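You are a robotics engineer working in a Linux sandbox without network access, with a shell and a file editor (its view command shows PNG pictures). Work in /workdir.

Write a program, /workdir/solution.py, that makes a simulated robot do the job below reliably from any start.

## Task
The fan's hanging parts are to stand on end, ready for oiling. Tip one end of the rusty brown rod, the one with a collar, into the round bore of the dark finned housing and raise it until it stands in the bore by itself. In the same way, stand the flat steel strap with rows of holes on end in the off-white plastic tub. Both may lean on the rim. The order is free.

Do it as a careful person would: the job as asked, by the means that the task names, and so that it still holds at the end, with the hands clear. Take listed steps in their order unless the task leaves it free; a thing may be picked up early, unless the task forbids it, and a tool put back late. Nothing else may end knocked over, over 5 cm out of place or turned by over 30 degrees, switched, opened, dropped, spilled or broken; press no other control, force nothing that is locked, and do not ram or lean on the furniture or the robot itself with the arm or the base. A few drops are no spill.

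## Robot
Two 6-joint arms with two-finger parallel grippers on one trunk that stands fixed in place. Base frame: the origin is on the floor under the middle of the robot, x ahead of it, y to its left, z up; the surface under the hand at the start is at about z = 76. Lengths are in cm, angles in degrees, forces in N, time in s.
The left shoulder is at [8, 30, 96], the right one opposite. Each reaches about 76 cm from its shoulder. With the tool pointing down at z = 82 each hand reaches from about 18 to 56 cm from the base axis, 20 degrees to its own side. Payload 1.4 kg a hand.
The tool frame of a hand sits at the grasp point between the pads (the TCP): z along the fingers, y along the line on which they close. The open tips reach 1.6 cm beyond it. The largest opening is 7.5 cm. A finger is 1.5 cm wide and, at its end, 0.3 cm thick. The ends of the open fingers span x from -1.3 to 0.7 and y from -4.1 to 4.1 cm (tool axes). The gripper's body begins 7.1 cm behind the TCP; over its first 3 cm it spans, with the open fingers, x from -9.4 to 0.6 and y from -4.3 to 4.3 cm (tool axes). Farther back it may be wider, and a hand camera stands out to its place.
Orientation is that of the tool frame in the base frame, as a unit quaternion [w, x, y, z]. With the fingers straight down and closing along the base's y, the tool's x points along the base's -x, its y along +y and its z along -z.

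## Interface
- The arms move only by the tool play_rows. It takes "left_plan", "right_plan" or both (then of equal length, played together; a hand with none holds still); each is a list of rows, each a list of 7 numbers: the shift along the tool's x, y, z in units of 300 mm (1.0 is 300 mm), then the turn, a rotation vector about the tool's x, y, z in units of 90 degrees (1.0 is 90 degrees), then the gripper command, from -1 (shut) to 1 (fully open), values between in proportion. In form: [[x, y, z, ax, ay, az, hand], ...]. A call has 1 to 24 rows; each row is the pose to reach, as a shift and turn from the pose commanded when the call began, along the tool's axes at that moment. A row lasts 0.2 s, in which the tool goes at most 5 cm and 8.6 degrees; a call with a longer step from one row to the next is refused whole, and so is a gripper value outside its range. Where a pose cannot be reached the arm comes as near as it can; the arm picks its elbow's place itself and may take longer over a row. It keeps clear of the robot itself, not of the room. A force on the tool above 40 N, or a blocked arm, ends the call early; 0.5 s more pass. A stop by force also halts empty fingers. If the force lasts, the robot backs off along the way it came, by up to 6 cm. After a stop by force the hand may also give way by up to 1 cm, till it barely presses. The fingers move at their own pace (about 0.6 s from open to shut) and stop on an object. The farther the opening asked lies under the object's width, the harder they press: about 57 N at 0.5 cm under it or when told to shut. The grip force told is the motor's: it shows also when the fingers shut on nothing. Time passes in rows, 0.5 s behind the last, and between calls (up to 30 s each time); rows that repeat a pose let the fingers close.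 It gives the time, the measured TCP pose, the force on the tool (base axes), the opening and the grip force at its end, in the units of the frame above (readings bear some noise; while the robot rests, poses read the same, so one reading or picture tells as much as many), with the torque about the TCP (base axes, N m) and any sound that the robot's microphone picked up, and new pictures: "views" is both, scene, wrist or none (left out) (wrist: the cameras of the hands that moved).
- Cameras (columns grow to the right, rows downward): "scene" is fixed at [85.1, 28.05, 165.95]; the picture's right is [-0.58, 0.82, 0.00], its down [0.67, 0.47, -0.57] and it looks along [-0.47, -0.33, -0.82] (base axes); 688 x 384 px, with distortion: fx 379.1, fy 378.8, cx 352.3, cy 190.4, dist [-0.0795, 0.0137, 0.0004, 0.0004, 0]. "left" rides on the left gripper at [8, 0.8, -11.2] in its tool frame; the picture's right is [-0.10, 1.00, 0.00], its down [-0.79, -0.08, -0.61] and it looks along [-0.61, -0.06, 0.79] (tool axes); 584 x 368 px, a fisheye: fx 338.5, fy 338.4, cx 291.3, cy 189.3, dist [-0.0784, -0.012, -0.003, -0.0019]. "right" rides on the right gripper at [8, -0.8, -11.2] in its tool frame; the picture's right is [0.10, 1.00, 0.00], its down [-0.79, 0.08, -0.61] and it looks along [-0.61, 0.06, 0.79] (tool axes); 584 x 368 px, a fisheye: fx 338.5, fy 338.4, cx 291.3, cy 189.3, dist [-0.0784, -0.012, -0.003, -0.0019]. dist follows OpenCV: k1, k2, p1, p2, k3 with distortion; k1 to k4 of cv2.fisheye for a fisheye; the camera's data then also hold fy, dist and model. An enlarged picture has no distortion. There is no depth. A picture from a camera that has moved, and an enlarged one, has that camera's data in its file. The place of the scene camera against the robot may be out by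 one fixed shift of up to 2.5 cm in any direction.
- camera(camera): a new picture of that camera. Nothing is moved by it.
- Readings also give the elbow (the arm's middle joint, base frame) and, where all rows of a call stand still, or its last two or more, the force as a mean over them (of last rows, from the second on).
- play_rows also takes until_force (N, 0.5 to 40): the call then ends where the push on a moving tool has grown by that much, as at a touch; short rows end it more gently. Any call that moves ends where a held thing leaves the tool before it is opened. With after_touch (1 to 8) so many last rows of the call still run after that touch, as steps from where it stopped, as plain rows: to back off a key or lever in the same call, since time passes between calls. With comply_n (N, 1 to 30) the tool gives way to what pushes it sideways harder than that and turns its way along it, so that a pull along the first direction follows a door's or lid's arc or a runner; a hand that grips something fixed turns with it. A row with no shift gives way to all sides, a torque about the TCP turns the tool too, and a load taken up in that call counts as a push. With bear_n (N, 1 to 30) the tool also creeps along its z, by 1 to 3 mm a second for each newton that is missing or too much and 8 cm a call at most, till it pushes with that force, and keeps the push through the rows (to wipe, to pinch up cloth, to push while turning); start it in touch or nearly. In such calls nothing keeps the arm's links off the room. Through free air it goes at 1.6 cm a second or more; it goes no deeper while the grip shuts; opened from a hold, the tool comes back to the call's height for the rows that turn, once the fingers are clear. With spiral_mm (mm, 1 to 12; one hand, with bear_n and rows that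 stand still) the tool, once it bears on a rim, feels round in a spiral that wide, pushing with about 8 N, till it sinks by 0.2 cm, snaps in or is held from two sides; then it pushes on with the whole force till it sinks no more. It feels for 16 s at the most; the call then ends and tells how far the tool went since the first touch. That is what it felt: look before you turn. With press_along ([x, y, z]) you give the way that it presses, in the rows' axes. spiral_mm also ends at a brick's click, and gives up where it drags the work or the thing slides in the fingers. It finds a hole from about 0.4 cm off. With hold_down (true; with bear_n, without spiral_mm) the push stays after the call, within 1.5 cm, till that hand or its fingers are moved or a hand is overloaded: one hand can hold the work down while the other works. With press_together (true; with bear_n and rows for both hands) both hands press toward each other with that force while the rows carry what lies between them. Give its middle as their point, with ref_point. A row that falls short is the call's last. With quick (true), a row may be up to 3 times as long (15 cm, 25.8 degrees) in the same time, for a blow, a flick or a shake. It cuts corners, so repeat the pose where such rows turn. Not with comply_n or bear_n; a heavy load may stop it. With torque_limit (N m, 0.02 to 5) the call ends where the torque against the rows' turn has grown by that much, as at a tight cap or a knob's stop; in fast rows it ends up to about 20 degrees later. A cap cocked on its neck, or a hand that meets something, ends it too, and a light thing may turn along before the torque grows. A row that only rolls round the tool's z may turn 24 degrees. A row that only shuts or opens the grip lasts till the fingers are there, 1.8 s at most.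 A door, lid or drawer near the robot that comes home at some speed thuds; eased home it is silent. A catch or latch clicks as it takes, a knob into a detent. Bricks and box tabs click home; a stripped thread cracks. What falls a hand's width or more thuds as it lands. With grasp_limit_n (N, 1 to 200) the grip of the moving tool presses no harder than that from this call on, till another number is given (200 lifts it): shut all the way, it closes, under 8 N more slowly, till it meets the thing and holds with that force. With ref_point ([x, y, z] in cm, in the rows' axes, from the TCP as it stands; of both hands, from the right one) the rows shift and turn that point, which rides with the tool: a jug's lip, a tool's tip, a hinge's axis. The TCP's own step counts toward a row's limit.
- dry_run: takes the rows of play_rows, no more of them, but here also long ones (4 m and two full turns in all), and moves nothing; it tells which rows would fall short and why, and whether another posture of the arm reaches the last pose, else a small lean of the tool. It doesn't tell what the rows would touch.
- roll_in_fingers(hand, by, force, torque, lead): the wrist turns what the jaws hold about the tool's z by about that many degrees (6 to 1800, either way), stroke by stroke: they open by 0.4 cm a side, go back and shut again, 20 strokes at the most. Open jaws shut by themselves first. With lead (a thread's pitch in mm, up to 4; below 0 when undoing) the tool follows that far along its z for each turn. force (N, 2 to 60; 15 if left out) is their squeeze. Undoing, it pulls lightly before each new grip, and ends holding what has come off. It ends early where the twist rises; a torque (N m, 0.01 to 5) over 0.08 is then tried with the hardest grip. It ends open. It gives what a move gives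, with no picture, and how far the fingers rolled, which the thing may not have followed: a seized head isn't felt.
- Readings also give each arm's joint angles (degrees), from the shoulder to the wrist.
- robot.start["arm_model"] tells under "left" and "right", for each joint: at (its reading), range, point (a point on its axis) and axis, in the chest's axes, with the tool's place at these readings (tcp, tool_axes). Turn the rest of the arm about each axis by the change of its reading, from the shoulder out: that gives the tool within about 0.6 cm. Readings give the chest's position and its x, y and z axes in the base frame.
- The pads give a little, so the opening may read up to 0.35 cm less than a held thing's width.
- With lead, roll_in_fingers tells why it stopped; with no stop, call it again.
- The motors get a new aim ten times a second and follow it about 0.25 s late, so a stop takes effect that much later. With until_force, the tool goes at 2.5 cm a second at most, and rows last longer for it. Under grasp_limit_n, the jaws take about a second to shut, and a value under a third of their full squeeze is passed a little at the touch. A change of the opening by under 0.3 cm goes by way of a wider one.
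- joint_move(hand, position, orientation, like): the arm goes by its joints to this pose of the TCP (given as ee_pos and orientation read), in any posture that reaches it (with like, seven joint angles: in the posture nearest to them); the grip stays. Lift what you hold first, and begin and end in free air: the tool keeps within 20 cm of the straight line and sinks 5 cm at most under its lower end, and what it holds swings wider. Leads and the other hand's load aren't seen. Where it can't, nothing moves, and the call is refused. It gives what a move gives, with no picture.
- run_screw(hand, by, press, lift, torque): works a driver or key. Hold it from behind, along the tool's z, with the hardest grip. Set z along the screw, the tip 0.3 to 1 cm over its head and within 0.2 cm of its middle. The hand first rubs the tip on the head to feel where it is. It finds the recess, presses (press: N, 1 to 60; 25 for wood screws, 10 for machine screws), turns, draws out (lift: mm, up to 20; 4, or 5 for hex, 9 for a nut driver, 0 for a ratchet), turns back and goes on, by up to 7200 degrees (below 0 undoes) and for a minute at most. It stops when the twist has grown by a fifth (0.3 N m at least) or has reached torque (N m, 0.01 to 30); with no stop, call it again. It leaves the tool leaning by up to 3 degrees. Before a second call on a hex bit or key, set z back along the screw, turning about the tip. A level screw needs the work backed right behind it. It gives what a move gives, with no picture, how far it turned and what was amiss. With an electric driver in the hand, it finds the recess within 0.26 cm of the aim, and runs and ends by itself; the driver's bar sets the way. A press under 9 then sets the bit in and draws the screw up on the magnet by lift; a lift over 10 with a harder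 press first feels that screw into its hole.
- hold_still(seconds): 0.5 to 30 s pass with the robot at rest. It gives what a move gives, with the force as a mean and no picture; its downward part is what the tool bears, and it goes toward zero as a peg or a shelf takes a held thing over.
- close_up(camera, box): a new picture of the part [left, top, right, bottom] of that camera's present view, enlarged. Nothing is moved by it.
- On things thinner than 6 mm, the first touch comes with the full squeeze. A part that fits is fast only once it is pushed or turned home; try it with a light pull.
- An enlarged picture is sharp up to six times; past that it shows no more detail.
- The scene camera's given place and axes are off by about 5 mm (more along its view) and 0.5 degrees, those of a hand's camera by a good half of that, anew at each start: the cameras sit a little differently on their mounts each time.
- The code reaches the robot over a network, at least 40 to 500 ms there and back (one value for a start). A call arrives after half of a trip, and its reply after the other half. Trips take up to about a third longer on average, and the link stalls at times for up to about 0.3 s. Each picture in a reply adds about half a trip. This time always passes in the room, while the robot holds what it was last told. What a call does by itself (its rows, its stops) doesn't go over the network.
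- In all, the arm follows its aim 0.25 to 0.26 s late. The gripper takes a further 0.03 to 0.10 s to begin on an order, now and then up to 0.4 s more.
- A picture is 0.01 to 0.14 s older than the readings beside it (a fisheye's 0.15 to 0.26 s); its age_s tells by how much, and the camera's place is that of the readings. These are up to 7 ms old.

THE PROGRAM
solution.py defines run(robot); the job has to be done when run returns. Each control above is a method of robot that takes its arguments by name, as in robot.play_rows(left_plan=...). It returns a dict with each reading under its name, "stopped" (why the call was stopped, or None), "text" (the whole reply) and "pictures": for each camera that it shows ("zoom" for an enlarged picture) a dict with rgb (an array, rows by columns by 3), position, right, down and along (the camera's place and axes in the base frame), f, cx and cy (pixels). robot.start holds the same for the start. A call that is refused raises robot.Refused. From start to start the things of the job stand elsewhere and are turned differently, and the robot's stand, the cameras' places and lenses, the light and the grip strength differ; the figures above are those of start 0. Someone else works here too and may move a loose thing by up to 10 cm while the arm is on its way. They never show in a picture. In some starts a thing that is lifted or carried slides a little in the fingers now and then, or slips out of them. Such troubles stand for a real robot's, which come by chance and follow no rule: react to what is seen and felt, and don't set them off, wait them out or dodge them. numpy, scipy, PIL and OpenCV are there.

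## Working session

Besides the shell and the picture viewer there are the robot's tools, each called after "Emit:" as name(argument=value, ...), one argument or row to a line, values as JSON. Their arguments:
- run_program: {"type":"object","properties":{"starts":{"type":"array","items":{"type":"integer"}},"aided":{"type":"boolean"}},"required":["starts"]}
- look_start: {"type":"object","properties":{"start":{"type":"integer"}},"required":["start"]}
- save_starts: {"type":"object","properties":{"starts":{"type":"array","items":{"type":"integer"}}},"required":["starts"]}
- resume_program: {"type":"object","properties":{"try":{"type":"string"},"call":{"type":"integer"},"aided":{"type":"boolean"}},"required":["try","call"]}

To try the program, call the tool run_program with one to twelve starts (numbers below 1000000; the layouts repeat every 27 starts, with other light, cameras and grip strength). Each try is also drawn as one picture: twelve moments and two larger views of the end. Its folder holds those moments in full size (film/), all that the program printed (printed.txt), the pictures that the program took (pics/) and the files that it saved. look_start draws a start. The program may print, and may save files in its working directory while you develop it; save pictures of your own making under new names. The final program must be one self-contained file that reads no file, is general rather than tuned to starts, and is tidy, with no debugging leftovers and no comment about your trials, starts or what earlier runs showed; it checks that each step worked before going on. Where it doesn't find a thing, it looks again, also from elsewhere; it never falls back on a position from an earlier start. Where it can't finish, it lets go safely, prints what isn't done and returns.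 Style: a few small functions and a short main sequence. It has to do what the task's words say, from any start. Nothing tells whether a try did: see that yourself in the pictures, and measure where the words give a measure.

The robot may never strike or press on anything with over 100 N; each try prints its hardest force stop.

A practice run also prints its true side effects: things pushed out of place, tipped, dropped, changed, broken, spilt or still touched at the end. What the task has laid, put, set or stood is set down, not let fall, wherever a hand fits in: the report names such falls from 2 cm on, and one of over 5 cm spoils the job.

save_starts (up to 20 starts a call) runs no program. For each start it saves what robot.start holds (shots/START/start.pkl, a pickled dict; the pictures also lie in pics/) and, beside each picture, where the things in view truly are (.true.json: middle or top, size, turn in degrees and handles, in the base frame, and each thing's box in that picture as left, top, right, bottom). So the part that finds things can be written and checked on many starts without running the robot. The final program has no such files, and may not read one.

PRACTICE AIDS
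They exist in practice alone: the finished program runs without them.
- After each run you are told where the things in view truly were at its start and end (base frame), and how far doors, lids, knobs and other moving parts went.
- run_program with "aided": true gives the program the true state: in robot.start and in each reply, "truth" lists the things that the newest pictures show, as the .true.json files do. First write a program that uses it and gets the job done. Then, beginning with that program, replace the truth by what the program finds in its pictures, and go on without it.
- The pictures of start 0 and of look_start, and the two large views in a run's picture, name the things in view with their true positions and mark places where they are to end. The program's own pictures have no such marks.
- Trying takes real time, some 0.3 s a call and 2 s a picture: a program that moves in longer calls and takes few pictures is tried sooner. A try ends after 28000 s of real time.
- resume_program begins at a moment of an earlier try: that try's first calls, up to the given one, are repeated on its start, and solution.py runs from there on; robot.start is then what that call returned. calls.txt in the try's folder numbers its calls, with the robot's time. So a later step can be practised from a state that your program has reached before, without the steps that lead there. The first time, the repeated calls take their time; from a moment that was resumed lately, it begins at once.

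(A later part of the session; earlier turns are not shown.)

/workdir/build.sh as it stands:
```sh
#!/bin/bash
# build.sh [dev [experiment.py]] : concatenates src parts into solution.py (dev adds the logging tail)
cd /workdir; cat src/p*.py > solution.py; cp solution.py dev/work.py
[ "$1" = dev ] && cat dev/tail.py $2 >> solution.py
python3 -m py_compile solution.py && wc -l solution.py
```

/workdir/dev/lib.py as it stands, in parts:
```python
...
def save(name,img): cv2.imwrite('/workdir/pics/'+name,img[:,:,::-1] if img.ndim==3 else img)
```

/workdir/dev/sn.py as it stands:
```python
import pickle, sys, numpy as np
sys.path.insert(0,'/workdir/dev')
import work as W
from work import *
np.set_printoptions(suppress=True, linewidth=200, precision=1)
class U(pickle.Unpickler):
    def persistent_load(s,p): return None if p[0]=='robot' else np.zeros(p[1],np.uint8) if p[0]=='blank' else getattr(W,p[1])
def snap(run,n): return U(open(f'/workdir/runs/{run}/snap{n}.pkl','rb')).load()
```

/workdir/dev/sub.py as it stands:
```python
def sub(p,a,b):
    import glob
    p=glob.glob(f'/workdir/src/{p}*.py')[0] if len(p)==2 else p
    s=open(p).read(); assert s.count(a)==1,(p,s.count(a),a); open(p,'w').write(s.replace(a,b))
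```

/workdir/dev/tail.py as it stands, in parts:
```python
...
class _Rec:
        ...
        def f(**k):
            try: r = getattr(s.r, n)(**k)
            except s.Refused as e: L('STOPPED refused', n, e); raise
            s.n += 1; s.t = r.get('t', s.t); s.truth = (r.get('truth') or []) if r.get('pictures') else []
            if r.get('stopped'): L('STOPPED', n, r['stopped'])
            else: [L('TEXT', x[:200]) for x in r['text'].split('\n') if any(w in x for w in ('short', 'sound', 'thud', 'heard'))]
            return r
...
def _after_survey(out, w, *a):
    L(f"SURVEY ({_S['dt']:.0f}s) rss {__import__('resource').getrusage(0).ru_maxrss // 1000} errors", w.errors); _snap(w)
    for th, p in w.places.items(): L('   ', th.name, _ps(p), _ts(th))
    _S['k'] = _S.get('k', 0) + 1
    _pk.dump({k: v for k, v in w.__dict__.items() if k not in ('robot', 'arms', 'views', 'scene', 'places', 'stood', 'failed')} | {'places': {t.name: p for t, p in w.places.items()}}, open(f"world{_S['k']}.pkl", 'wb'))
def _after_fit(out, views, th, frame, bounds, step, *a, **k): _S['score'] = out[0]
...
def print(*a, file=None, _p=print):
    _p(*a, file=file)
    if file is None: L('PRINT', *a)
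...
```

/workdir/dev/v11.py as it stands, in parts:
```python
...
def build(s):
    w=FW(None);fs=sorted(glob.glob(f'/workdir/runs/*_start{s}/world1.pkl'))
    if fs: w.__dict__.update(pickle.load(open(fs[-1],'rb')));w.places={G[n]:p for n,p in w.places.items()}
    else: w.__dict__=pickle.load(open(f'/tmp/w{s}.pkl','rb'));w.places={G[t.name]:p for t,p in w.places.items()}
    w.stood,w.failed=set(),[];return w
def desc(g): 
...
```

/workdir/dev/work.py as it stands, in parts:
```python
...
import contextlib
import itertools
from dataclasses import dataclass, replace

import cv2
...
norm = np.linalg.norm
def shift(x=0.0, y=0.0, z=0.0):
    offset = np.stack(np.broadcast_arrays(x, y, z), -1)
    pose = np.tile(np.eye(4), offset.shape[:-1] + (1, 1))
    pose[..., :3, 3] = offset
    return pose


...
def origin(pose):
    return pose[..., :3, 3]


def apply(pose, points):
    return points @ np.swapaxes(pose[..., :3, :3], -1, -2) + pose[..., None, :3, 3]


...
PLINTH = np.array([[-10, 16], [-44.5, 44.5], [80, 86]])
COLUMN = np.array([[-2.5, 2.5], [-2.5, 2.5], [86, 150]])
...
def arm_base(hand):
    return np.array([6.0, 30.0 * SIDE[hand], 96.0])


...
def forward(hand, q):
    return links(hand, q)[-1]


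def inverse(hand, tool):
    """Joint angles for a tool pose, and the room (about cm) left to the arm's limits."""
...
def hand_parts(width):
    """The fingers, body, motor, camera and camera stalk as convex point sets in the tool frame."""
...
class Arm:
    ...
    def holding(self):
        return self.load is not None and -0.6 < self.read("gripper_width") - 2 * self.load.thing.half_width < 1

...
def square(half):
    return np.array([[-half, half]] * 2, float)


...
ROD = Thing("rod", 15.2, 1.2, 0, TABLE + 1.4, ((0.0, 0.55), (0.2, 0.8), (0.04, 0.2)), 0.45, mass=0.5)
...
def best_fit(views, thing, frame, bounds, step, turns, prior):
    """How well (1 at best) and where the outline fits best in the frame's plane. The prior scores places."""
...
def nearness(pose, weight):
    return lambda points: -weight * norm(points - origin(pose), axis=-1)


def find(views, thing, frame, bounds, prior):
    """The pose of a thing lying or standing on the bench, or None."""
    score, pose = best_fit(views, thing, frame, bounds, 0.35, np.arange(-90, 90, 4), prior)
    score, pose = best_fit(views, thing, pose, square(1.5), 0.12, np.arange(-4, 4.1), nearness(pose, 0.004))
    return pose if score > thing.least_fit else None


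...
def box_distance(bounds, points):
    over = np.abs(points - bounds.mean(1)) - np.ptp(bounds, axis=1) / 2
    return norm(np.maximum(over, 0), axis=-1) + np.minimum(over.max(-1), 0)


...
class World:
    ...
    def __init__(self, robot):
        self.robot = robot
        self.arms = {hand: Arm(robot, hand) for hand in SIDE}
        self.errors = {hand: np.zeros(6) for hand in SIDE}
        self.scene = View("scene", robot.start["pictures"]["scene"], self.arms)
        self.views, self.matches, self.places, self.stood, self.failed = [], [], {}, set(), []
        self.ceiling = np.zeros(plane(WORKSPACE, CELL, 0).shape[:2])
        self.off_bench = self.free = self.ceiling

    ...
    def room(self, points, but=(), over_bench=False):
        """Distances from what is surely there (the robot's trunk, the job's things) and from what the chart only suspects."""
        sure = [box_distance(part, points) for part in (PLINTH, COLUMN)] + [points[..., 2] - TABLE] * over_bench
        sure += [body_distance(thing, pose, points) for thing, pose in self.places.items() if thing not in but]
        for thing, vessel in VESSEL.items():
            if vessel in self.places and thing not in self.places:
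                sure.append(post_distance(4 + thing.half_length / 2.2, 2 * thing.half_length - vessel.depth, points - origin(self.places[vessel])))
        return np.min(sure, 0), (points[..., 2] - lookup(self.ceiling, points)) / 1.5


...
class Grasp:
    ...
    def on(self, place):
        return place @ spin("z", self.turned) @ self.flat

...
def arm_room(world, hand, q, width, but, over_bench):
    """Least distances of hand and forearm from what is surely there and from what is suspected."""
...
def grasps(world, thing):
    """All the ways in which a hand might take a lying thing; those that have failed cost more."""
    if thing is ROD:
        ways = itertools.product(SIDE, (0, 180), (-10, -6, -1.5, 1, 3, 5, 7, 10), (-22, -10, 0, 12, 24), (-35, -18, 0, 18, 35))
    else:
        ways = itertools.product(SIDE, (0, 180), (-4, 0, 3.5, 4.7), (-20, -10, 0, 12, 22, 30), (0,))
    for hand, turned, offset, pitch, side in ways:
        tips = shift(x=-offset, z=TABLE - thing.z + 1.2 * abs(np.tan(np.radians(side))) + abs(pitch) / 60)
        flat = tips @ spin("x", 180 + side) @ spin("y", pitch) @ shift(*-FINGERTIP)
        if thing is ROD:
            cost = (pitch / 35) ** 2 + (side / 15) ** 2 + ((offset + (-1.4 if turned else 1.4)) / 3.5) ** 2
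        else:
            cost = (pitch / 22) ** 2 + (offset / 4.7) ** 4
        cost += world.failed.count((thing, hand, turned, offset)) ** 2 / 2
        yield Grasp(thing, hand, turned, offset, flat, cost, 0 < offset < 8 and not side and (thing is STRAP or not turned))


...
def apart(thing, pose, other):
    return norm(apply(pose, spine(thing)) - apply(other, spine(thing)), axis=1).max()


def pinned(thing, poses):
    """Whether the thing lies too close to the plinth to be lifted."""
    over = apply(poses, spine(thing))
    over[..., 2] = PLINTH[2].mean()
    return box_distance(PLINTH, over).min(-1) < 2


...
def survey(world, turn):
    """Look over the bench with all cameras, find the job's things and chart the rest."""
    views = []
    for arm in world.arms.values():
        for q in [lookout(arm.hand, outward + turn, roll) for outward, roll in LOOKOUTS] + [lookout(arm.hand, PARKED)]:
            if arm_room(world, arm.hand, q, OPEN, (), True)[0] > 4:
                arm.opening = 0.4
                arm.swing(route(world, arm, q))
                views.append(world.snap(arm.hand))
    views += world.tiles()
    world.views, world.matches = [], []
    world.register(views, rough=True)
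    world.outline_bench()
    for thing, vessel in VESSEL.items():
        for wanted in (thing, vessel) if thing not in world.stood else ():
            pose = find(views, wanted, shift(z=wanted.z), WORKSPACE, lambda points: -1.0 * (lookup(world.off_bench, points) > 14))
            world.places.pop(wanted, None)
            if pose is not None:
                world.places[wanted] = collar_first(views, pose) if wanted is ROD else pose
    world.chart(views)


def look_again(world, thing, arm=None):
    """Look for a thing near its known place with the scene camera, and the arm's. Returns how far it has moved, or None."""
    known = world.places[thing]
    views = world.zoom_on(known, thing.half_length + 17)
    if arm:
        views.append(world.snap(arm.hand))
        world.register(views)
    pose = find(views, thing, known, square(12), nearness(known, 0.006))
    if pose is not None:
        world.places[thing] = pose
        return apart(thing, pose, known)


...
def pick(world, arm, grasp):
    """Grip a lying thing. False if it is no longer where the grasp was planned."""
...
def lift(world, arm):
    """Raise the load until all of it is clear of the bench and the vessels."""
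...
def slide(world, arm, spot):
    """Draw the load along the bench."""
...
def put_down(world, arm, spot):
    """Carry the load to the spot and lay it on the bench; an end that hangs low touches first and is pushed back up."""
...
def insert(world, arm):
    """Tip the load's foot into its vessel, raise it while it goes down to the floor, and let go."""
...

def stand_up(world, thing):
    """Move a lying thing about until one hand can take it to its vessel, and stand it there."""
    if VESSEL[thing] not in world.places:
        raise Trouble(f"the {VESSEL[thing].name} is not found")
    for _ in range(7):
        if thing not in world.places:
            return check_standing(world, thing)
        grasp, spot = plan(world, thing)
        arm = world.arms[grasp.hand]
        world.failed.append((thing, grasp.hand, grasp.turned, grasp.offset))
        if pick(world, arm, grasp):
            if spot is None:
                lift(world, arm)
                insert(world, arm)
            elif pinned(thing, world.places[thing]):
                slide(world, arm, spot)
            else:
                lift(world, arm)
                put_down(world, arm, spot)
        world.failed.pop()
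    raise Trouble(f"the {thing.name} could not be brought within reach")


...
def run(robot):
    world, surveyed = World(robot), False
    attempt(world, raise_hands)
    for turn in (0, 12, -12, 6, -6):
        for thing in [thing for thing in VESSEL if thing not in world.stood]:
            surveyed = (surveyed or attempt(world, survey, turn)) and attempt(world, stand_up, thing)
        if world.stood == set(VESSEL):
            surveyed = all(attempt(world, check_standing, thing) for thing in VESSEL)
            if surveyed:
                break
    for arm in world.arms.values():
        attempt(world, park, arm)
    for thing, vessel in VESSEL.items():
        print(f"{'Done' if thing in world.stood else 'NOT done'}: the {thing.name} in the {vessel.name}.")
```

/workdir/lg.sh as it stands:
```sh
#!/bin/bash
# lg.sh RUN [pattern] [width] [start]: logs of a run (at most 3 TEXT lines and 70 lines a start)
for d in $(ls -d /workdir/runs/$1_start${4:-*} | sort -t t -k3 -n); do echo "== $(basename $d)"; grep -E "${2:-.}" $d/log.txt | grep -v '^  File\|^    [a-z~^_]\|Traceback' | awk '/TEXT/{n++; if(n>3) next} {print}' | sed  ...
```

```bash
cd /workdir && ./lg.sh 033 'PLAN|PRINT|STOPPED|released|HOVER|Error|TEXT|STANDING|lifted|look rod|trace|sink ->' 170 11
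```

```text
== 033_start11
39 PLAN strap take 0.0 l turn180 off4.7 side-0 pitch0 STAND (2s)
47 PLAN strap take 1.0 l turn180 off3.5 side-0 pitch0 SLIDE -> [20.9 47.1 76.4] hd -39 tilt -0 (4s)
50 PLAN strap take 3.3 l turn180 off3.5 side-0 pitch12 SLIDE -> [20.2 49.7 76.4] hd -44 tilt -0 (4s)
66 trace 3.0/0.2/3 2.5/0.2/3 2.0/0.2/1 1.6/0.3/5 1.6/0.7/12 1.6/1.2/19 1.6/1.7/24
66 sink -> -0.3 l w 7.01 g 0 F [0.3 -5.8 22.9] lag [0.5 -0.2 1.7] 
79 released l w 7.03 g 0 F [0. 1.9 -1. ] lag [-0.2 -0.3 -0.2] TRUE [18.9 49.9 76.2] yaw 49.0 tilt 0 z [76.0, 76.4]
79 PLAN strap take 0.1 l turn180 off4.7 side-0 pitch0 STAND (2s)
96 trace 2.8/0.3/3 2.3/0.2/4 1.9/0.3/3 1.5/0.4/7 1.5/0.9/12 1.5/1.4/18 1.4/1.8/24
96 sink -> -0.2 l w 7.03 g 0 F [-3.5 -5.4 22.9] lag [0.3 0.2 1.8] 
102 lifted l w 4.34 g 57 F [1. -1.3 -3.6] lag [-0.1 -0.2 -0.5] q4 -0.4/-0.3 | load [20.4 49.1 92.6] hd 136 tilt 0 TRUE [18.8 49.8 92.5] yaw 49.0 tilt 2 z [92.1, 92.8]
103 STOPPED play_rows stopped in row 10 (left hand): the held thing left the tool
104 PRINT stopped in row 10 (left hand): the held thing left the tool
108 released l w 4.98 g 0 F [-0.3 0.7 -2.8] lag [-0.1 0.1 -0.4] TRUE [23.9 51.2 76.2] yaw 49.0 tilt 0 z [76.0, 76.4]
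143 PLAN rod take 0.0 l turn180 off3 side-0 pitch12 SLIDE -> [25.9 18.4 77.4] hd -73 tilt -0 (6s)
146 look rod 0.64 moved 0.2 [20.7 15. 77.4] hd 46 tilt -0 matches 246 TRUE [20.2 15.6 77.4] yaw -132.0 tilt 1 z [75.4, 79.5]
149 look rod 0.62 moved 0.4 [20.8 15.2 77.4] hd 45 tilt -0 matches 228 TRUE [20.2 15.6 77.4] yaw -132.0 tilt 1 z [75.4, 79.5]
158 trace 3.0/0.1/2 2.5/0.1/3 2.0/0.1/2 1.7/0.3/4 1.7/0.7/10 1.7/1.2/17 1.7/1.7/24
158 sink -> -0.2 l w 5.33 g 0 F [-1.7 9.3 21.6] lag [0.6 0.2 1.7] 
181 released l w 5.40 g 0 F [-0.9 3. -1.8] lag [-0.1 0.2 -0.3] TRUE [25.8 19.6 77.3] yaw 109.0 tilt 30 z [74.9, 79.7]
181 PLAN rod take 5.0 l turn0 off3 side-0 pitch12 STAND (4s)
185 look rod 0.89 moved 0.5 [26.2 18.8 77.4] hd -73 tilt -0 matches 87 TRUE [25.8 19.6 77.3] yaw 109.0 tilt 30 z [74.9, 79.7]
186 TEXT left hand row 3 (row 3: the arm would meet the robot's body; short by 1.1 cm and 0.0 degrees)
188 TEXT left hand row 1 (row 1: the arm would meet the robot's body; short by 1.0 cm and 0.0 degrees)
190 TEXT left hand row 1 (row 1: the arm would meet the robot's body; short by 1.1 cm and 0.0 degrees)
199 look rod 0.87 moved 0.3 [26.1 18.8 77.4] hd -74 tilt -0 matches 85 TRUE [25.8 19.6 77.3] yaw 109.0 tilt 30 z [74.9, 79.7]
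204 trace 5.2/-0.0/1
204 sink -> 3.5 l w 5.40 g 0 F [0.1 0.4 -0.4] lag [-0. 0. -0.] 
204 PRINT the fingers met something over the rod
207 released
242 PLAN strap take 0.5 l turn180 off4.7 side-0 pitch0 STAND (1s)
259 trace 2.8/0.3/4 2.4/0.3/3 1.8/0.2/2 1.5/0.5/4 1.5/0.9/10 1.5/1.4/13 1.5/1.9/17
259 sink -> -0.1 l w 6.95 g 0 F [-1.8 -4. 16.8] lag [-0.1 -0.1 1.9] 
263 lifted l w 4.32 g 56 F [-0.3 -1.5 -4.2] lag [-0.3 -0.4 -0.7] q4 -0.9/-0.3 | load [25.3 50.3 83.1] hd 137 tilt 0 TRUE [24. 51.1 82.9] yaw 49.0 tilt 1 z [82.5, 83.2]
267 HOVER face167 lean180 tilt10/10 cost 0.7 l w 4.34 g 56 F [0.8 1.1 0.4] lag [-0.1 0.2 -0.8] q4 3.1/1.7
283 trace 12.8/-0.8/4 12.8/-0.3/2 12.8/0.2/1 12.7/0.7/2 12.7/1.1/2 12.7/1.6/1 12.7/2.0/2
284 sink -> 0.8 l w 4.34 g 56 F [0.9 -1.3 0.5] lag [0.9 -0.5 2. ] q4 -3.3/1.7 | load [55.3 9.9 84.1] hd 168 tilt 81 TRUE [55.6 11.6 83.3] yaw 79.0 tilt 83 z [76.4, 90.3]
288 released l w 6.83 g 0 F [4.2 -0.3 -5. ] lag [-0.2 0.1 -0.4] TRUE [55.5 11.6 83.3] yaw 79.0 tilt 83 z [76.4, 90.3]
289 STANDING strap scene 0.19 TRUE [55.5 11.6 83.3] yaw 79.0 tilt 83 z [76.4, 90.3]
293 STANDING strap left 0.75 TRUE [55.5 11.6 83.3] yaw 79.0 tilt 83 z [76.4, 90.3]
293 PLAN rod take 4.4 l turn0 off3 side-0 pitch12 STAND (4s)
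297 look rod 0.89 moved 0.2 [26.3 19. 77.4] hd -73 tilt -0 matches 167 TRUE [25.8 19.6 77.3] yaw 109.0 tilt 30 z [74.9, 79.7]
303 look rod 0.86 moved 0.1 [26.2 18.9 77.4] hd -73 tilt -0 matches 126 TRUE [25.8 19.6 77.3] yaw 109.0 tilt 30 z [74.9, 79.7]
309 trace 4.6/0.3/3 4.0/-0.0/2
309 sink -> 2.2 l w 5.42 g 0 F [0. -0.7 -1.5] lag [-0.1 -0. -0. ] 
309 PRINT the fingers met something over the rod
312 STOPPED refused joint_move it found no way there; nothing moved
312 released
349 PLAN rod take 4.4 l turn0 off3 side-0 pitch12 STAND (7s)
353 look rod 0.88 moved 0.3 [26.2 18.8 77.4] hd -74 tilt -0 matches 131 TRUE [25.8 19.6 77.3] yaw 109.0 tilt 30 z [74.9, 79.7]
356 look rod 0.86 moved 0.4 [26.2 18.6 77.4] hd -73 tilt -0 matches 69 TRUE [25.8 19.6 77.3] yaw 109.0 tilt 30 z [74.9, 79.7]
369 trace 4.6/1.3/4 3.8/1.3/2 3.1/1.3/3 2.6/1.3/2 2.1/1.2/4 1.7/1.3/4 1.7/1.7/23
369 sink -> -0.2 l w 5.43 g 0 F [-6.2 8.7 20.4] lag [0.9 0.5 1.7] 
375 lifted l w 2.19 g 57 F [-1.6 -1.6 -7.2] lag [-0.9 1.4 -0.3] q4 1.0/0.3 | load [24.8 19.6 93.5] hd -79 tilt 2 TRUE [24.2 20.5 93.4] yaw 102.0 tilt 23 z [90.8, 96.1]
380 HOVER face-159 lean90 tilt9/9 cost 0.1 l w 2.19 g 57 F [-0.4 -0.2 -3.1] lag [2.3 -1.8 -3.2] q4 5.5/5.9
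401 trace 18.9/-0.8/2 18.9/-0.3/3 18.9/0.2/1 18.9/0.7/1 18.8/1.1/2 18.8/1.6/5 18.8/2.1/3
402 sink -> 0.8 l w 2.19 g 57 F [2.1 1.1 -0.9] lag [4.2 -1.6 2.1] q4 -0.8/5.8 | load [53.2 53.6 91.8] hd 105 tilt 81 TRUE [51.5 55.5 91.2] yaw -69.0 tilt 94 z [75.9, 106.
406 released l w 4.79 g 0 F [4.1 0.4 -1.6] lag [3.3 -0.9 1.1] TRUE [51.9 55.7 89.9] yaw -61.0 tilt 93 z [75.9, 103.9]
407 STANDING rod scene 0.94 TRUE [51.9 55.7 89.9] yaw -61.0 tilt 93 z [75.9, 103.9]
408 STANDING strap scene 0.17 TRUE [55.5 11.6 83.3] yaw 79.0 tilt 83 z [76.4, 90.3]
412 STANDING strap left 0.82 TRUE [55.5 11.6 83.3] yaw 79.0 tilt 83 z [76.4, 90.3]
413 STANDING rod scene 0.95 TRUE [51.9 55.7 89.9] yaw -61.0 tilt 93 z [75.9, 103.9]
415 PRINT Done: the strap in the tub.
415 PRINT Done: the rod in the housing.
```

```bash
cd /workdir && grep -n "" runs/033_start9/calls.txt | sed -n '38,44p'; ls runs/033_start9/pics | grep png | sed -n '20,34p' | tr '\n' ' '; cd dev; python3 - <<'EOF'
from sn import *
w,a,g=snap('033_start11',[int(f[4:-4]) for f in sorted(__import__('os').listdir('../runs/033_start11')) if f.startswith('snap3') and len(f)==11][-1])
T=g.on(w.places[ROD])
for h in (8,4,0,-1):
    t=T@shift(z=-h);q,sp=inverse('left',t)
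    pts=np.concatenate([apply(t,p) for p in hand_parts(5.4)])
    d=box_distance(PLINTH,pts)
    print(h,origin(t),q,sp,arm_room(w,'left',q,5.4,[ROD],False),pts[d.argmin()],'to own base axis',norm(pts[:,:2]-arm_base('left')[:2],axis=1).min())
EOF
```

```text
38:38 97.9 s play_rows
39:39 99.5 s play_rows
40:40 100.3 s play_rows
41:41 100.3 s close_up
42:42 100.5 s camera
43:43 113.6 s play_rows
44:44 113.7 s camera
044_zoom.png 045_zoom.png 046_zoom.png 051_zoom.png 052_right.png 055_left.png 057_left.png 060_left.png 065_left.png 067_left.png 070_left.png 072_right.png 075_right.png 077_right.png 082_right.png 8 [24.8 23.1 85.7] [  1.8 -16.5 151.1  42.3 -11.6 105.5] 3.131278954653226 [np.float64(3.2484319527067207), np.float64(7.113211620307699)] [18.2 28.9 88.4] to own base axis 10.672057718575902
4 [25.1 22.3 81.7] [ -0.9  -8.  156.2  28.  -11.4 108.3] 2.4335692124877077 [np.float64(1.0603018280670973), np.float64(4.504818018350875)] [16.8 31.  86.7] to own base axis 10.81194937239451
0 [25.3 21.5 77.8] [ -3.6   3.9 159.6  12.2 -11.2 111. ] 1.757578293986363 [np.float64(1.0116821213629734), np.float64(1.5452584932950042)] [17.  30.2 82.8] to own base axis 11.013035693737988
-1 [25.4 21.3 76.8] [ -4.2   7.4 160.    8.2 -11.2 111.6] 1.59220420019453 [np.float64(1.0724696168391397), np.float64(0.8931600928058003)] [17.1 30.  81.8] to own base axis 11.07250053228816
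```

```bash
cd /workdir && python3 - <<'EOF'
from PIL import Image
a=[Image.open(f'runs/033_start9/pics/{n}.png').convert('RGB') for n in ('051_zoom','052_right')]
im=Image.new('RGB',(sum(x.width for x in a),max(x.height for x in a)));im.paste(a[0],(0,0));im.paste(a[1],(a[0].width,0));im.save('pics/a.png');print(im.size)
EOF
grep -n "short" runs/033_start11/log.txt | cut -c1-220
```

```text
(1272, 382)
52:186   444s TEXT left hand out of reach, approached as far as the arm can: row 3 (row 3: the arm would meet the robot's body; short by 1.1 cm and 0.0 degrees)
53:188   446s TEXT left hand out of reach, approached as far as the arm can: row 1 (row 1: the arm would meet the robot's body; short by 1.0 cm and 0.0 degrees)
54:190   447s TEXT left hand out of reach, approached as far as the arm can: row 1 (row 1: the arm would meet the robot's body; short by 1.1 cm and 0.0 degrees)
55:192   449s TEXT left hand out of reach, approached as far as the arm can: row 1 (row 1: the arm would meet the robot's body; short by 1.1 cm and 1.0 degrees)
56:194   450s TEXT left hand out of reach, approached as far as the arm can: row 1 (row 1: the arm would meet the robot's body; short by 1.1 cm and 1.0 degrees)
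57:196   452s TEXT left hand out of reach, approached as far as the arm can: row 1 (row 1: the arm would meet the robot's body; short by 1.0 cm and 1.0 degrees)
59:200   466s TEXT left hand out of reach, approached as far as the arm can: row 1 (row 1: the arm would meet the robot's body; short by 1.1 cm and 2.0 degrees)
60:203   468s TEXT left hand out of reach, approached as far as the arm can: row 2 (row 2: the arm would meet the robot's body; short by 0.9 cm and 0.0 degrees)
93:299   680s TEXT left hand out of reach, approached as far as the arm can: row 1 (row 1: the arm would meet the robot's body; short by 0.3 cm and 1.0 degrees)
95:304   698s TEXT left hand out of reach, approached as far as the arm can: row 1 (row 1: the arm would meet the robot's body; short by 0.3 cm and 1.0 degrees)
96:308   701s TEXT left hand out of reach, approached as far as the arm can: row 1 (row 1: the arm would meet the robot's body; short by 0.4 cm and 0.0 degrees)
100:312   705s TEXT left hand out of reach, approached as far as the arm can: row 2 (row 2: the arm would meet the robot's body; short by 1.4 cm and 0.0 degrees)
```

View /workdir/pics/a.png

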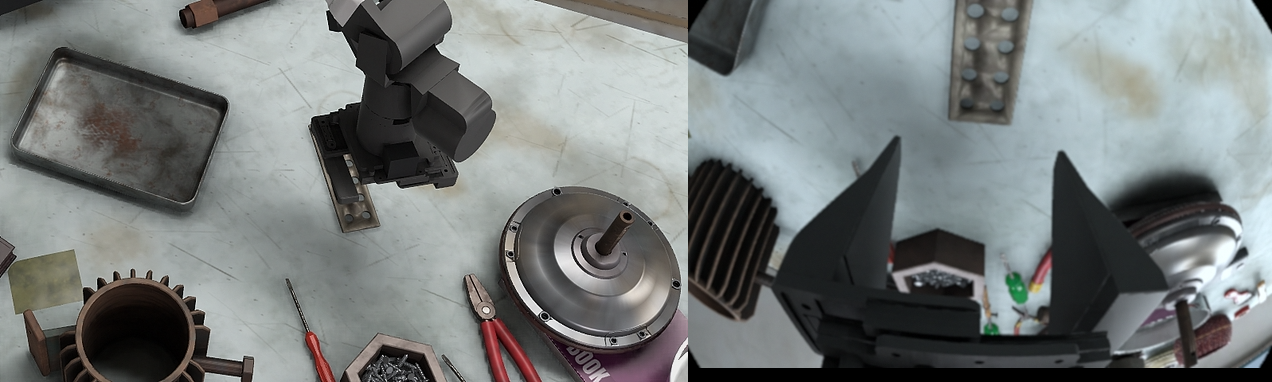

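```bash
cd /workdir/dev; python3 - <<'EOF'
from sn import *
import os
w,a,g=snap('033_start11',[int(f[4:-4]) for f in sorted(os.listdir('../runs/033_start11')) if f.startswith('snap3') and len(f)==11][-1])
T=g.on(w.places[ROD]);print(a.error,w.errors)
for h in (8,4,0,-1):
    t=T@shift(z=-h);q,sp=inverse('left',t);t=forward('left',q-a.error)
    pts=np.concatenate([apply(t,p) for p in hand_parts(5.4)])
    d=box_distance(PLINTH,pts)
    print(h,origin(t),q-a.error,d.min().round(2),pts[d.argmin()])
EOF
```

```text
[-1.8 -0.2 -0.3 -1.7 -0.9  0.9] {'left': array([-1.9, -0.1, -0.1, -1.8, -0.8,  0.9]), 'right': array([-1.6,  0.7,  1.3,  2.5, -2.5,  0.3])}
8 [24.  23.9 85.3] [  3.6 -16.4 151.3  44.  -10.7 104.5] 2.78 [17.5 29.5 88.4]
4 [24.3 23.1 81.4] [  0.9  -7.8 156.5  29.8 -10.6 107.3] 0.83 [16.1 31.5 86.8]
0 [24.5 22.4 77.5] [ -1.8   4.1 159.8  14.  -10.4 110. ] 0.3 [16.3 30.8 82.9]
-1 [24.6 22.2 76.5] [ -2.4   7.5 160.3   9.9 -10.3 110.7] 0.36 [16.4 30.6 82. ]
```

```bash
cd /workdir/dev && python3 - <<'EOF'
from sub import sub
sub('p4',"sure = [box_distance(part, points) for part in (PLINTH, COLUMN)] +","sure = [box_distance(part, points) - 1 for part in (PLINTH, COLUMN)] +")
sub('p4',"self.views, self.matches, self.places, self.stood, self.failed = [], [], {}, set(), []","self.views, self.matches, self.places, self.stood, self.setbacks = [], [], {}, set(), Counter()")
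sub('p1',"import itertools\n","import itertools\nfrom collections import Counter\n")
sub('p5',"cost += world.failed.count((thing, hand, turned, offset)) ** 2 / 2","cost += world.setbacks[thing, hand, turned, offset]")
sub('p3','''    """The pose of a thing lying or standing on the bench, or None."""
    score, pose = best_fit(views, thing, frame, bounds, 0.35, np.arange(-90, 90, 4), prior)
    score, pose = best_fit(views, thing, pose, square(1.5), 0.12, np.arange(-4, 4.1), nearness(pose, 0.004))
    return pose if score > thing.least_fit else None
''','''    """The best fit of a thing that rests on the bench, and its pose."""
    pose = best_fit(views, thing, frame, bounds, 0.35, np.arange(-90, 90, 4), prior)[1]
    return best_fit(views, thing, pose, square(1.5), 0.12, np.arange(-4, 4.1), nearness(pose, 0.004))
''')
sub('p6','''            pose = find(views, wanted, shift''','''            fit, pose = find(views, wanted, shift''')
sub('p6','''            if pose is not None:
                world.places[wanted] =''','''            if fit > wanted.least_fit:
                world.places[wanted] =''')
sub('p6','''    pose = find(views, thing, known, square(12), nearness(known, 0.006))
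    if pose is not None:
        world.places[thing] = pose
        return apart(thing, pose, known)
''','''    fit, pose = find(views, thing, known, square(12), nearness(known, 0.006))
    moved = apart(thing, pose, known)
    if fit > thing.least_fit * (0.7 if moved < 2.5 and arm else 1):
        world.places[thing] = pose
        return moved
''')
sub('p6','''def stand_up(world, thing):''','''def handle(world, arm, grasp, spot):
    """Take a thing to the spot, or with none into its vessel."""
    if not pick(world, arm, grasp):
        return
    if spot is not None and pinned(grasp.thing, world.places[grasp.thing]):
        return slide(world, arm, spot)
    lift(world, arm)
    if spot is None:
        insert(world, arm)
    else:
        put_down(world, arm, spot)


def stand_up(world, thing):''')
sub('p6','''        world.failed.append((thing, grasp.hand, grasp.turned, grasp.offset))
        if pick(world, arm, grasp):
            if spot is None:
                lift(world, arm)
                insert(world, arm)
            elif pinned(thing, world.places[thing]):
                slide(world, arm, spot)
            else:
                lift(world, arm)
                put_down(world, arm, spot)
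        world.failed.pop()
''','''        try:
            handle(world, arm, grasp, spot)
        except Trouble:
            slipped = arm.load and not arm.holding()
            world.setbacks[thing, grasp.hand, grasp.turned, grasp.offset] += 0.5 if slipped else 3
            raise
''')
sub('p6',"for turn in (0, 12, -12, 6, -6):","for turn in (0, 12, -12, 6, -6) * 2:")
sub('/workdir/dev/tail.py',"'stood', 'failed')","'stood', 'setbacks')")
sub('/workdir/dev/v11.py',"w.stood,w.failed=set(),[]","w.stood,w.setbacks=set(),Counter()")
EOF
cd .. && ./build.sh dev && cd dev && nproc && (for s in 0 1 2 3 5 11 22; do python3 v11.py $s > /tmp/v11_$s.txt 2>&1 & done; wait; cat /tmp/v11_{0,1,2,3,5,11,22}.txt)
```

```text
1319 solution.py
2
0 strap 0.7 l turn0 off4.7 side-0 pitch22 STAND d75 face0 lean0 tilt24/10 take 0.8 sag2.1 spare6.8 room2.4/3.2 6s
0 rod 0.0 r turn180 off7 side-18 pitch0 SLIDE [19. -6.] 78 -> [26. -4.] 89 31s
0 rod 0.3 l turn0 off3 side-0 pitch0 STAND d76 face0 lean45 tilt22/9 take 0.0 sag6.4 spare4.7 room3.1/4.1 13s
1 strap 3.6 r turn180 off4.7 side-0 pitch0 STAND d30 face50 lean180 tilt24/22 take 2.0 sag0.8 spare6.0 room1.8/3.3 4s
1 rod 0.0 r turn180 off-1.5 side-0 pitch12 SLIDE [ 21. -13.] 11 -> [ 46. -19.] -44 26s
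1 rod 0.1 r turn0 off3 side-0 pitch12 STAND d57 face10 lean270 tilt9/9 take 0.2 sag5.9 spare10.6 room3.2/4.1 18s
2 strap 0.7 l turn0 off4.7 side-0 pitch22 STAND d78 face10 lean0 tilt24/10 take 0.6 sag2.1 spare3.9 room2.4/6.3 6s
2 rod 0.0 r turn180 off1 side-0 pitch12 SLIDE [23. -8.] 49 -> [30. -5.] 68 36s
2 rod 0.4 l turn0 off3 side-0 pitch0 STAND d77 face10 lean315 tilt22/9 take 0.0 sag6.4 spare4.0 room3.1/4.3 10s
3 strap 0.0 l turn180 off3.5 side-0 pitch12 SLIDE [17. 49.] 26 -> [20. 51.] 5 13s
3 strap 0.4 l turn180 off4.7 side-0 pitch12 STAND d49 face0 lean180 tilt10/10 take 0.0 sag1.6 spare12.5 room2.4/3.6 7s
3 rod 0.5 l turn0 off3 side-0 pitch0 STAND d54 face-20 lean270 tilt9/9 take 0.0 sag5.3 spare6.0 room3.1/4.1 20s
5 strap 0.4 l turn180 off4.7 side-0 pitch0 STAND d65 face0 lean180 tilt10/10 take 0.0 sag1.8 spare7.9 room2.4/11.2 6s
5 rod 0.0 l turn180 off1 side-0 pitch12 SLIDE [23.  9.] -38 -> [28. 18.] -87 35s
5 rod 1.2 l turn0 off1 side-0 pitch12 STAND d73 face0 lean0 tilt9/9 take 0.0 sag6.2 spare3.2 room1.8/3.2 11s
11 strap 0.5 l turn180 off4.7 side-0 pitch0 STAND d49 face10 lean180 tilt10/10 take 0.0 sag1.7 spare6.6 room2.4/3.1 6s
11 rod 0.0 l turn180 off3 side-0 pitch12 SLIDE [20. 15.] 46 -> [30. 10.] -52 22s
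11 rod 0.0 r turn180 off1 side-0 pitch0 RELAY [30. 10.] -52 -> [29. 10.] 116 25s
11 rod 0.1 l turn0 off3 side-0 pitch12 STAND d53 face10 lean270 tilt9/9 take 0.0 sag5.9 spare10.5 room3.2/4.1 5s
22 strap 0.3 l turn180 off4.7 side-0 pitch22 STAND d47 face0 lean180 tilt10/10 take 18.9 sag1.4 spare14.1 room2.5/4.8 12s
22 rod 1.8 l turn0 off3 side-0 pitch12 STAND d53 face10 lean180 tilt9/9 take 0.1 sag5.2 spare7.9 room2.4/1.0 21s
```

```bash
free -m; cat /sys/fs/cgroup/memory.max 2>/dev/null; cd /workdir; for d in runs/033_*; do echo $d $(stat -c '%w' $d/log.txt | cut -c12-19) $(stat -c '%y' $d/log.txt | cut -c12-19); done; du -sh runs; df -h . | tail -1
```

```text
               total        used        free      shared  buff/cache   available
Mem:            3987         365        3106          13         744        3621
Swap:              0           0           0
runs/033_start10 00:39:40 00:50:13
runs/033_start11 00:39:46 01:04:27
runs/033_start9 00:39:46 01:03:39
3.4G	runs
/dev/vda        252G  6.0G   76G   8% /
```

Emit:
run_program(
  starts=[22,24,12],
  aided=true,
)

```text
start 22: the program ran to its end; ended at 334 s after 164 calls; force stops 0; side effects: none; picture: runs/034_start22/film.png
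truly, at the start (base frame, cm): short rusty down-rod middle [28.7, 6.2, 77.5], turned -59.0 degrees; bore of the finned housing top [49.9, 59.0, 75.9], turned 135.0 degrees; slotted strap middle [25.2, 41.4, 76.2], turned 139.0 degrees; plastic tub middle [49.6, 12.7, 80.3], turned 123.0 degrees; parts tray middle [38.9, 31.8, 77.2], turned 135.0 degrees; slot insulating paper middle [53.9, 45.1, 76.0]; leather wallet middle [63.0, 40.0, 77.4], turned 121.0 degrees; finned motor housing middle [51.4, 60.6, 82.7], turned 135.0 degrees; thin screwdriver middle [31.5, 63.4, 76.6], turned -98.0 degrees; oil can middle [77.5, -13.1, 85.3], turned 155.0 degrees; burnt fan stator middle [79.9, 34.6, 83.7], turned 155.0 degrees; burnt fan bottom cover middle [79.9, 34.6, 77.8], turned 155.0 degrees; hexagonal pot middle [26.7, 71.3, 78.0], turned 141.0 degrees
truly, at the end (base frame, cm): short rusty down-rod middle [50.7, 55.0, 91.2], turned -65.0 degrees; slotted strap middle [53.6, 10.5, 83.3], turned 68.0 degrees; plastic tub middle [50.0, 12.3, 80.3], turned 126.0 degrees; hexagonal pot middle [26.7, 71.3, 78.0], turned 141.0 degrees
truly, parts that move: combination pliers handle turns from 0 (shut) to 32 (open) degrees: 0 at the start, 0 to 0 on the way, 0 at the end
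Done: the strap in the tub.
Done: the rod in the housing.

start 24: the program ran to its end; ended at 1219 s after 496 calls; force stops 0; side effects: none; picture: runs/034_start24/film.png
truly, at the start (base frame, cm): short rusty down-rod middle [45.1, -6.9, 77.5], turned -101.0 degrees; bore of the finned housing top [78.1, 30.8, 75.9], turned 135.0 degrees; slotted strap middle [55.4, 12.7, 76.2], turned 136.0 degrees; plastic tub middle [80.5, -14.1, 80.3], turned -25.0 degrees; grey fan top cover middle [30.8, 41.0, 83.3], turned 175.0 degrees; grey fan stator middle [30.8, 41.0, 85.3], turned 175.0 degrees; grey fan bottom cover middle [30.8, 41.0, 79.4], turned 175.0 degrees; combination pliers middle [41.5, 43.4, 76.7], turned -99.0 degrees; combination pliers handle middle [43.3, 44.3, 76.7], turned to 0.0 degrees (shut 0.0, open 32.0); notebook middle [30.5, 45.9, 76.8], turned 95.0 degrees; hexagonal pot middle [55.0, 43.0, 78.0], turned 141.0 degrees; short screwdriver middle [47.6, 47.8, 77.0], turned -83.0 degrees; thin screwdriver middle [59.7, 35.1, 76.6], turned -98.0 degrees; pin punch middle [39.6, 53.7, 76.4], turned -92.0 degrees; old capacitor middle [34.5, 61.4, 77.0], turned 107.0 degrees; steel scale pan middle [25.7, 60.5, 81.6], turned 135.0 degrees
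truly, at the end (base frame, cm): short rusty down-rod middle [75.2, 33.9, 91.1], turned 132.0 degrees; bore of the finned housing top [78.1, 30.8, 75.9], turned 135.0 degrees; slotted strap middle [76.5, -15.1, 83.2], turned -78.0 degrees; plastic tub middle [80.3, -14.3, 80.3], turned -26.0 degrees; tare key middle [10.3, 53.8, 78.1], slid to -0.0 (shut 0.0, open 0.2); wire scale middle [19.0, 57.9, 77.7], turned 115.0 degrees; steel scale pan middle [25.7, 60.5, 81.6], turned 135.0 degrees; fan canopy middle [14.3, 68.4, 78.5], turned 135.0 degrees; grey fan top cover middle [30.8, 41.0, 83.3], turned 175.0 degrees; bunch of burnt copper wire middle [29.2, 72.1, 87.9], turned -135.0 degrees; bunch of burnt copper wire middle [26.5, 74.7, 87.9], turned 135.0 degrees; turn counter middle [24.7, 73.1, 82.7], turned to 0.0 degrees (shut 0.0, open 360.0); grey fan stator middle [30.8, 41.0, 85.3], turned 175.0 degrees; grey fan bottom cover middle [30.8, 41.0, 79.4], turned 175.0 degrees; notebook middle [30.5, 45.9, 76.8], turned 95.0 degrees; winder crank middle [29.2, 75.0, 86.7], turned to 0.0 degrees (shut 0.0, open 360.0)
truly, parts that move: combination pliers handle turns from 0 (shut) to 32 (open) degrees: 0 at the start, 0 to 0 on the way, 0 at the end; tare key slides from 0 (shut) to 2 (open) mm: -0 at the start, -0 to -0 on the way, -0 at the end; turn counter turns from 0 (shut) to 360 (open) degrees: 0 at the start, 0 to 0 on the way, 0 at the end; winder crank turns from 0 (shut) to 360 (open) degrees: 0 at the start, 0 to 0 on the way, 0 at the end
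the fingers met something over the strap
stopped in row 6 (left hand): the held thing left the tool; the commanded pose is now the measured one
stopped in row 6 (left hand): the held thing left the tool; the commanded pose is now the measured one
stopped in row 10 (left hand): the held thing left the tool; the commanded pose is now the measured one
stopped in row 1 (left hand): the held thing left the tool; the commanded pose is now the measured one
Done: the strap in the tub.
Done: the rod in the housing.

start 12: the program ran to its end; ended at 576 s after 265 calls; force stops 0; side effects: none; picture: runs/034_start12/film.png
truly, at the start (base frame, cm): short rusty down-rod middle [21.9, -1.7, 77.5], turned -90.0 degrees; bore of the finned housing top [77.0, 11.5, 75.9], turned 90.0 degrees; slotted strap middle [50.8, 27.2, 76.2], turned -169.0 degrees; plastic tub middle [48.0, -21.4, 80.3], turned 125.0 degrees; grey fan top cover middle [50.8, 52.2, 83.3], turned 130.0 degrees; grey fan stator middle [50.8, 52.2, 85.3], turned 130.0 degrees; grey fan bottom cover middle [50.8, 52.2, 79.4], turned 130.0 degrees; rewound fan stator middle [60.0, -45.0, 83.7], turned 160.0 degrees; rewound fan bottom cover middle [60.0, -45.0, 77.8], turned 160.0 degrees; oil can middle [45.5, -59.0, 85.3], turned 110.0 degrees; combination pliers handle middle [62.0, 45.7, 76.7], turned to 0.0 degrees (shut 0.0, open 32.0); combination pliers middle [60.1, 46.4, 76.7], turned -144.0 degrees; notebook middle [54.0, 55.9, 76.8], turned 50.0 degrees; thin screwdriver middle [67.1, 27.6, 76.6], turned -143.0 degrees; hexagonal pot middle [69.3, 36.5, 78.0], turned 96.0 degrees; parts tray middle [50.0, 0.0, 77.2], turned 90.0 degrees
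truly, at the end (base frame, cm): short rusty down-rod middle [73.0, 12.4, 91.2], turned 150.0 degrees; bore of the finned housing top [77.0, 11.5, 75.9], turned 90.0 degrees; slotted strap middle [48.6, -21.8, 81.6], turned -121.0 degrees; plastic tub middle [47.5, -21.1, 80.3], turned 123.0 degrees; oil can middle [45.5, -59.0, 85.3], turned 110.0 degrees
truly, parts that move: combination pliers handle turns from 0 (shut) to 32 (open) degrees: 0 at the start, 0 to 0 on the way, 0 at the end; tare key slides from 0 (shut) to 2 (open) mm: -0 at the start, -0 to -0 on the way, -0 at the end
the left hand does not hold the rod
stopped in row 1 (left hand): the held thing left the tool; the commanded pose is now the measured one
Done: the strap in the tub.
Done: the rod in the housing.
```

```bash
cd /workdir
./lg.sh 034 'PLAN|PRINT|STOPPED|released|HOVER|Error|TEXT|STANDING|lifted' 165 24;  ./lg.sh 034 'PLAN|PRINT|STOPPED|HOVER|Error|TEXT|STANDING' 150 12; ./lg.sh 034 'PLAN|PRINT|STOPPED|HOVER|Error|TEXT|STANDING|trace|look strap' 150 22
```

```text
== 034_start24
37 PLAN strap take 23.8 l turn180 off-4 side-0 pitch-20 RELAY -> [34.1 -1. 76.4] hd -55 tilt -0 (1s)
49 PRINT the fingers met something over the strap
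52 released
87 PLAN rod take 0.0 r turn180 off1 side-0 pitch-10 RELAY -> [40.5 3.2 77.4] hd 85 tilt -0 (7s)
108 lifted r w 2.35 g 60 F [-0.7 -0.6 -7.6] lag [-0.9 -0.6 -2.2] q4 -0.2/-0.8 | load [46. -7.1 82.3] hd -101 tilt -2 TRUE [45.1 -6.8 82. ] yaw -101.0 tilt 0 z [80.2,
128 released r w 5.37 g 0 F [-0.4 0.6 -2.1] lag [-0.2 -0. -0.9] TRUE [39. 3.6 77.3] yaw -94.0 tilt 30 z [74.9, 79.7]
128 PLAN rod take 0.0 l turn0 off3 side-0 pitch0 STAND (4s)
154 lifted l w 2.18 g 60 F [-4.7 4.8 -6. ] lag [-0.5 -0.2 -2.1] q4 -1.8/-1.6 | load [39.9 3.5 82.5] hd 86 tilt -0 TRUE [39.2 3.1 82. ] yaw -94.0 tilt 22 z [79.8, 84.
159 HOVER face-179 lean315 tilt9/9 cost 0.1 l w 2.18 g 61 F [-0.1 0.6 -3. ] lag [0.5 -0.2 -5.5] q4 5.7/6.4
182 released l w 4.78 g 0 F [4.7 0. -2.8] lag [0.2 -0.1 -0.7] TRUE [75.2 33.9 91.1] yaw 132.0 tilt 95 z [75.9, 106.4]
183 STANDING rod scene 0.95 TRUE [75.2 33.9 91.1] yaw 132.0 tilt 95 z [75.9, 106.4]
183 PLAN strap take 14.9 l turn0 off4.7 side-0 pitch12 RELAY -> [30.2 11.1 76.4] hd 118 tilt -0 (1s)
203 STOPPED play_rows stopped in row 6 (left hand): the held thing left the tool
204 PRINT stopped in row 6 (left hand): the held thing left the tool
208 released l w 5.00 g 0 F [-8.7 6.6 -3. ] lag [0.1 0.1 0.2] TRUE [54.6 12.7 76.2] yaw 137.0 tilt 0 z [76.0, 76.4]
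245 PLAN strap take 9.6 l turn0 off3.5 side-0 pitch12 RELAY -> [30.2 11.1 76.4] hd 118 tilt -0 (1s)
265 STOPPED play_rows stopped in row 6 (left hand): the held thing left the tool
266 PRINT stopped in row 6 (left hand): the held thing left the tool
270 released l w 5.03 g 0 F [5.5 -2.7 0. ] lag [-0.1 0.3 -0.7] TRUE [54. 13. 76.2] yaw 137.0 tilt 0 z [76.0, 76.4]
306 PLAN strap take 5.4 l turn180 off3.5 side-0 pitch-20 RELAY -> [39.7 8.6 76.4] hd -14 tilt -0 (2s)
326 lifted l w 4.29 g 60 F [4.6 -2. -1. ] lag [0. -0.1 0. ] q4 1.3/-0.0 | load [54.9 13.9 83.9] hd -133 tilt -0 TRUE [54.2 13.1 83.4] yaw 137.0 tilt 1 z [83.1, 83.7]
327 STOPPED play_rows stopped in row 10 (left hand): the held thing left the tool
328 PRINT stopped in row 10 (left hand): the held thing left the tool
332 released l w 5.00 g 0 F [-2.5 1.1 -2.3] lag [-0.1 0.1 -0.8] TRUE [51.6 12.4 76.2] yaw 133.0 tilt 0 z [76.0, 76.4]
367 PLAN strap take 0.5 l turn180 off0 side-0 pitch-10 RELAY -> [39.7 8.6 76.4] hd -14 tilt -0 (2s)
389 lifted l w 4.30 g 60 F [-3.3 0.7 -4.8] lag [-0.7 0.1 -1.4] q4 -0.6/-0.1 | load [51.5 13.2 82.3] hd -136 tilt -1 TRUE [50.8 12.7 81.8] yaw 133.0 tilt 3 z [81.3, 8
396 STOPPED play_rows stopped in row 1 (left hand): the held thing left the tool
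397 PRINT stopped in row 1 (left hand): the held thing left the tool
401 released l w 4.97 g 0 F [-0.4 0.8 -3. ] lag [-0.1 0.2 -0.7] TRUE [39.2 8.3 76.2] yaw 75.0 tilt 0 z [76.0, 76.4]
436 PLAN strap take 0.1 r turn0 off4.7 side-0 pitch22 STAND (1s)
462 lifted r w 4.33 g 59 F [0. -1.2 -3.7] lag [-1.5 -0.4 -2.4] q4 -2.1/0.0 | load [40.5 6.5 89.9] hd -15 tilt 1 TRUE [39.3 6.4 89.5] yaw 74.0 tilt 5 z [88.9, 90.2]
467 HOVER face-168 lean0 tilt24/10 cost 0.7 r w 4.29 g 59 F [-0.7 -0.1 0.4] lag [-0.8 0.6 -2.3] q4 1.7/2.1
491 released r w 6.84 g 0 F [5.7 1.4 -2.3] lag [-0.5 0.2 -1.5] TRUE [76.5 -15.1 83.2] yaw -78.0 tilt 103 z [76.4, 90.1]
492 STANDING strap scene 0.67 TRUE [76.5 -15.1 83.2] yaw -78.0 tilt 103 z [76.4, 90.1]
493 STANDING strap scene 0.69 TRUE [76.5 -15.1 83.2] yaw -78.0 tilt 103 z [76.4, 90.1]
494 STANDING rod scene 0.96 TRUE [75.2 33.9 91.1] yaw 132.0 tilt 95 z [75.9, 106.4]
496 PRINT Done: the strap in the tub.
496 PRINT Done: the rod in the housing.
== 034_start12
38 PLAN strap take 0.0 l turn180 off4.7 side-0 pitch0 STAND (1s)
71 HOVER face139 lean180 tilt10/10 cost 0.5 l w 4.33 g 58 F [-5.1 6.2 -2.8] lag [-0.4 0.4 -1.4] q4 1.3/1.7
93 STANDING strap scene 0.47 TRUE [48.6 -21.8 81.6] yaw -121.0 tilt 46 z [76.4, 86.8]
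93 PLAN rod take 1.7 l turn0 off-1.5 side18 pitch0 RELAY -> [25.3 -2.4 77.4] hd 99 tilt -0 (7s)
114 PRINT the left hand does not hold the rod
115 STOPPED play_rows stopped in row 1 (left hand): the held thing left the tool
116 PRINT stopped in row 1 (left hand): the held thing left the tool
157 PLAN rod take 3.4 r turn180 off1 side-18 pitch0 RELAY -> [27.8 -6.6 77.4] hd 90 tilt -0 (6s)
202 PLAN rod take 0.1 l turn0 off3 side-0 pitch0 STAND (4s)
236 HOVER face165 lean0 tilt9/9 cost 0.2 l w 2.20 g 59 F [-5.7 1.1 -5.9] lag [0.8 -0.1 -6.5] q4 5.5/6.4
261 STANDING rod scene 0.80 TRUE [73. 12.4 91.2] yaw 150.0 tilt 97 z [75.9, 106.6]
262 STANDING strap scene 0.53 TRUE [48.6 -21.8 81.6] yaw -121.0 tilt 46 z [76.4, 86.8]
263 STANDING rod scene 0.81 TRUE [73. 12.4 91.2] yaw 150.0 tilt 97 z [75.9, 106.6]
265 PRINT Done: the strap in the tub.
265 PRINT Done: the rod in the housing.
== 034_start22
41 PLAN strap take 22.3 l turn180 off4.7 side-0 pitch22 STAND (3s)
46 look strap 0.67 moved 0.2 [25.4 41.5 76.4] hd 49 tilt -0 matches 176 TRUE [25.2 41.4 76.2] yaw 139.0 tilt 0 z [76.0, 76.4]
50 look strap 0.66 moved 0.2 [25.3 41.5 76.4] hd 48 tilt -0 matches 168 TRUE [25.2 41.4 76.2] yaw 139.0 tilt 0 z [76.0, 76.4]
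59 trace 3.2/0.5/2 2.7/0.4/1 2.2/0.4/6 2.0/0.7/5 2.0/1.1/8 2.0/1.5/10 1.9/2.0/11
77 HOVER face158 lean180 tilt10/10 cost 0.3 l w 4.33 g 51 F [-0.9 -1. -0.1] lag [-0.6 -0. -1.3] q4 2.5/1.4
93 trace 12.7/-1.1/5 12.5/-0.8/4 12.5/-0.3/7 12.5/0.2/3 12.5/0.7/5 12.4/1.1/4 12.4/1.6/5
99 STANDING strap scene 0.00 TRUE [53.6 10.5 83.3] yaw 68.0 tilt 82 z [76.4, 90.3]
102 STANDING strap left 0.72 TRUE [53.6 10.5 83.3] yaw 68.0 tilt 82 z [76.4, 90.3]
102 PLAN rod take 0.1 l turn0 off3 side-0 pitch12 STAND (4s)
120 trace 3.4/0.4/7 2.9/0.4/4 2.4/0.4/2 2.0/0.5/2 1.9/0.9/4 1.9/1.4/6 1.9/1.8/8
133 HOVER face-157 lean90 tilt9/9 cost 0.1 l w 2.37 g 51 F [-1.7 -1.5 -6.3] lag [-0.3 -0.2 -4.5] q4 5.8/5.9
154 trace 17.9/-1.2/3 17.9/-0.7/4 17.9/-0.2/3 17.8/0.2/3 17.8/0.7/3 17.8/1.2/4 17.8/1.7/5
160 STANDING rod scene 0.64 TRUE [50.7 55. 91.2] yaw -65.0 tilt 90 z [76.0, 106.4]
161 STANDING strap scene 0.65 TRUE [53.6 10.5 83.3] yaw 68.0 tilt 82 z [76.4, 90.3]
162 STANDING rod scene 0.67 TRUE [50.7 55. 91.2] yaw -65.0 tilt 90 z [76.0, 106.4]
164 PRINT Done: the strap in the tub.
164 PRINT Done: the rod in the housing.
```

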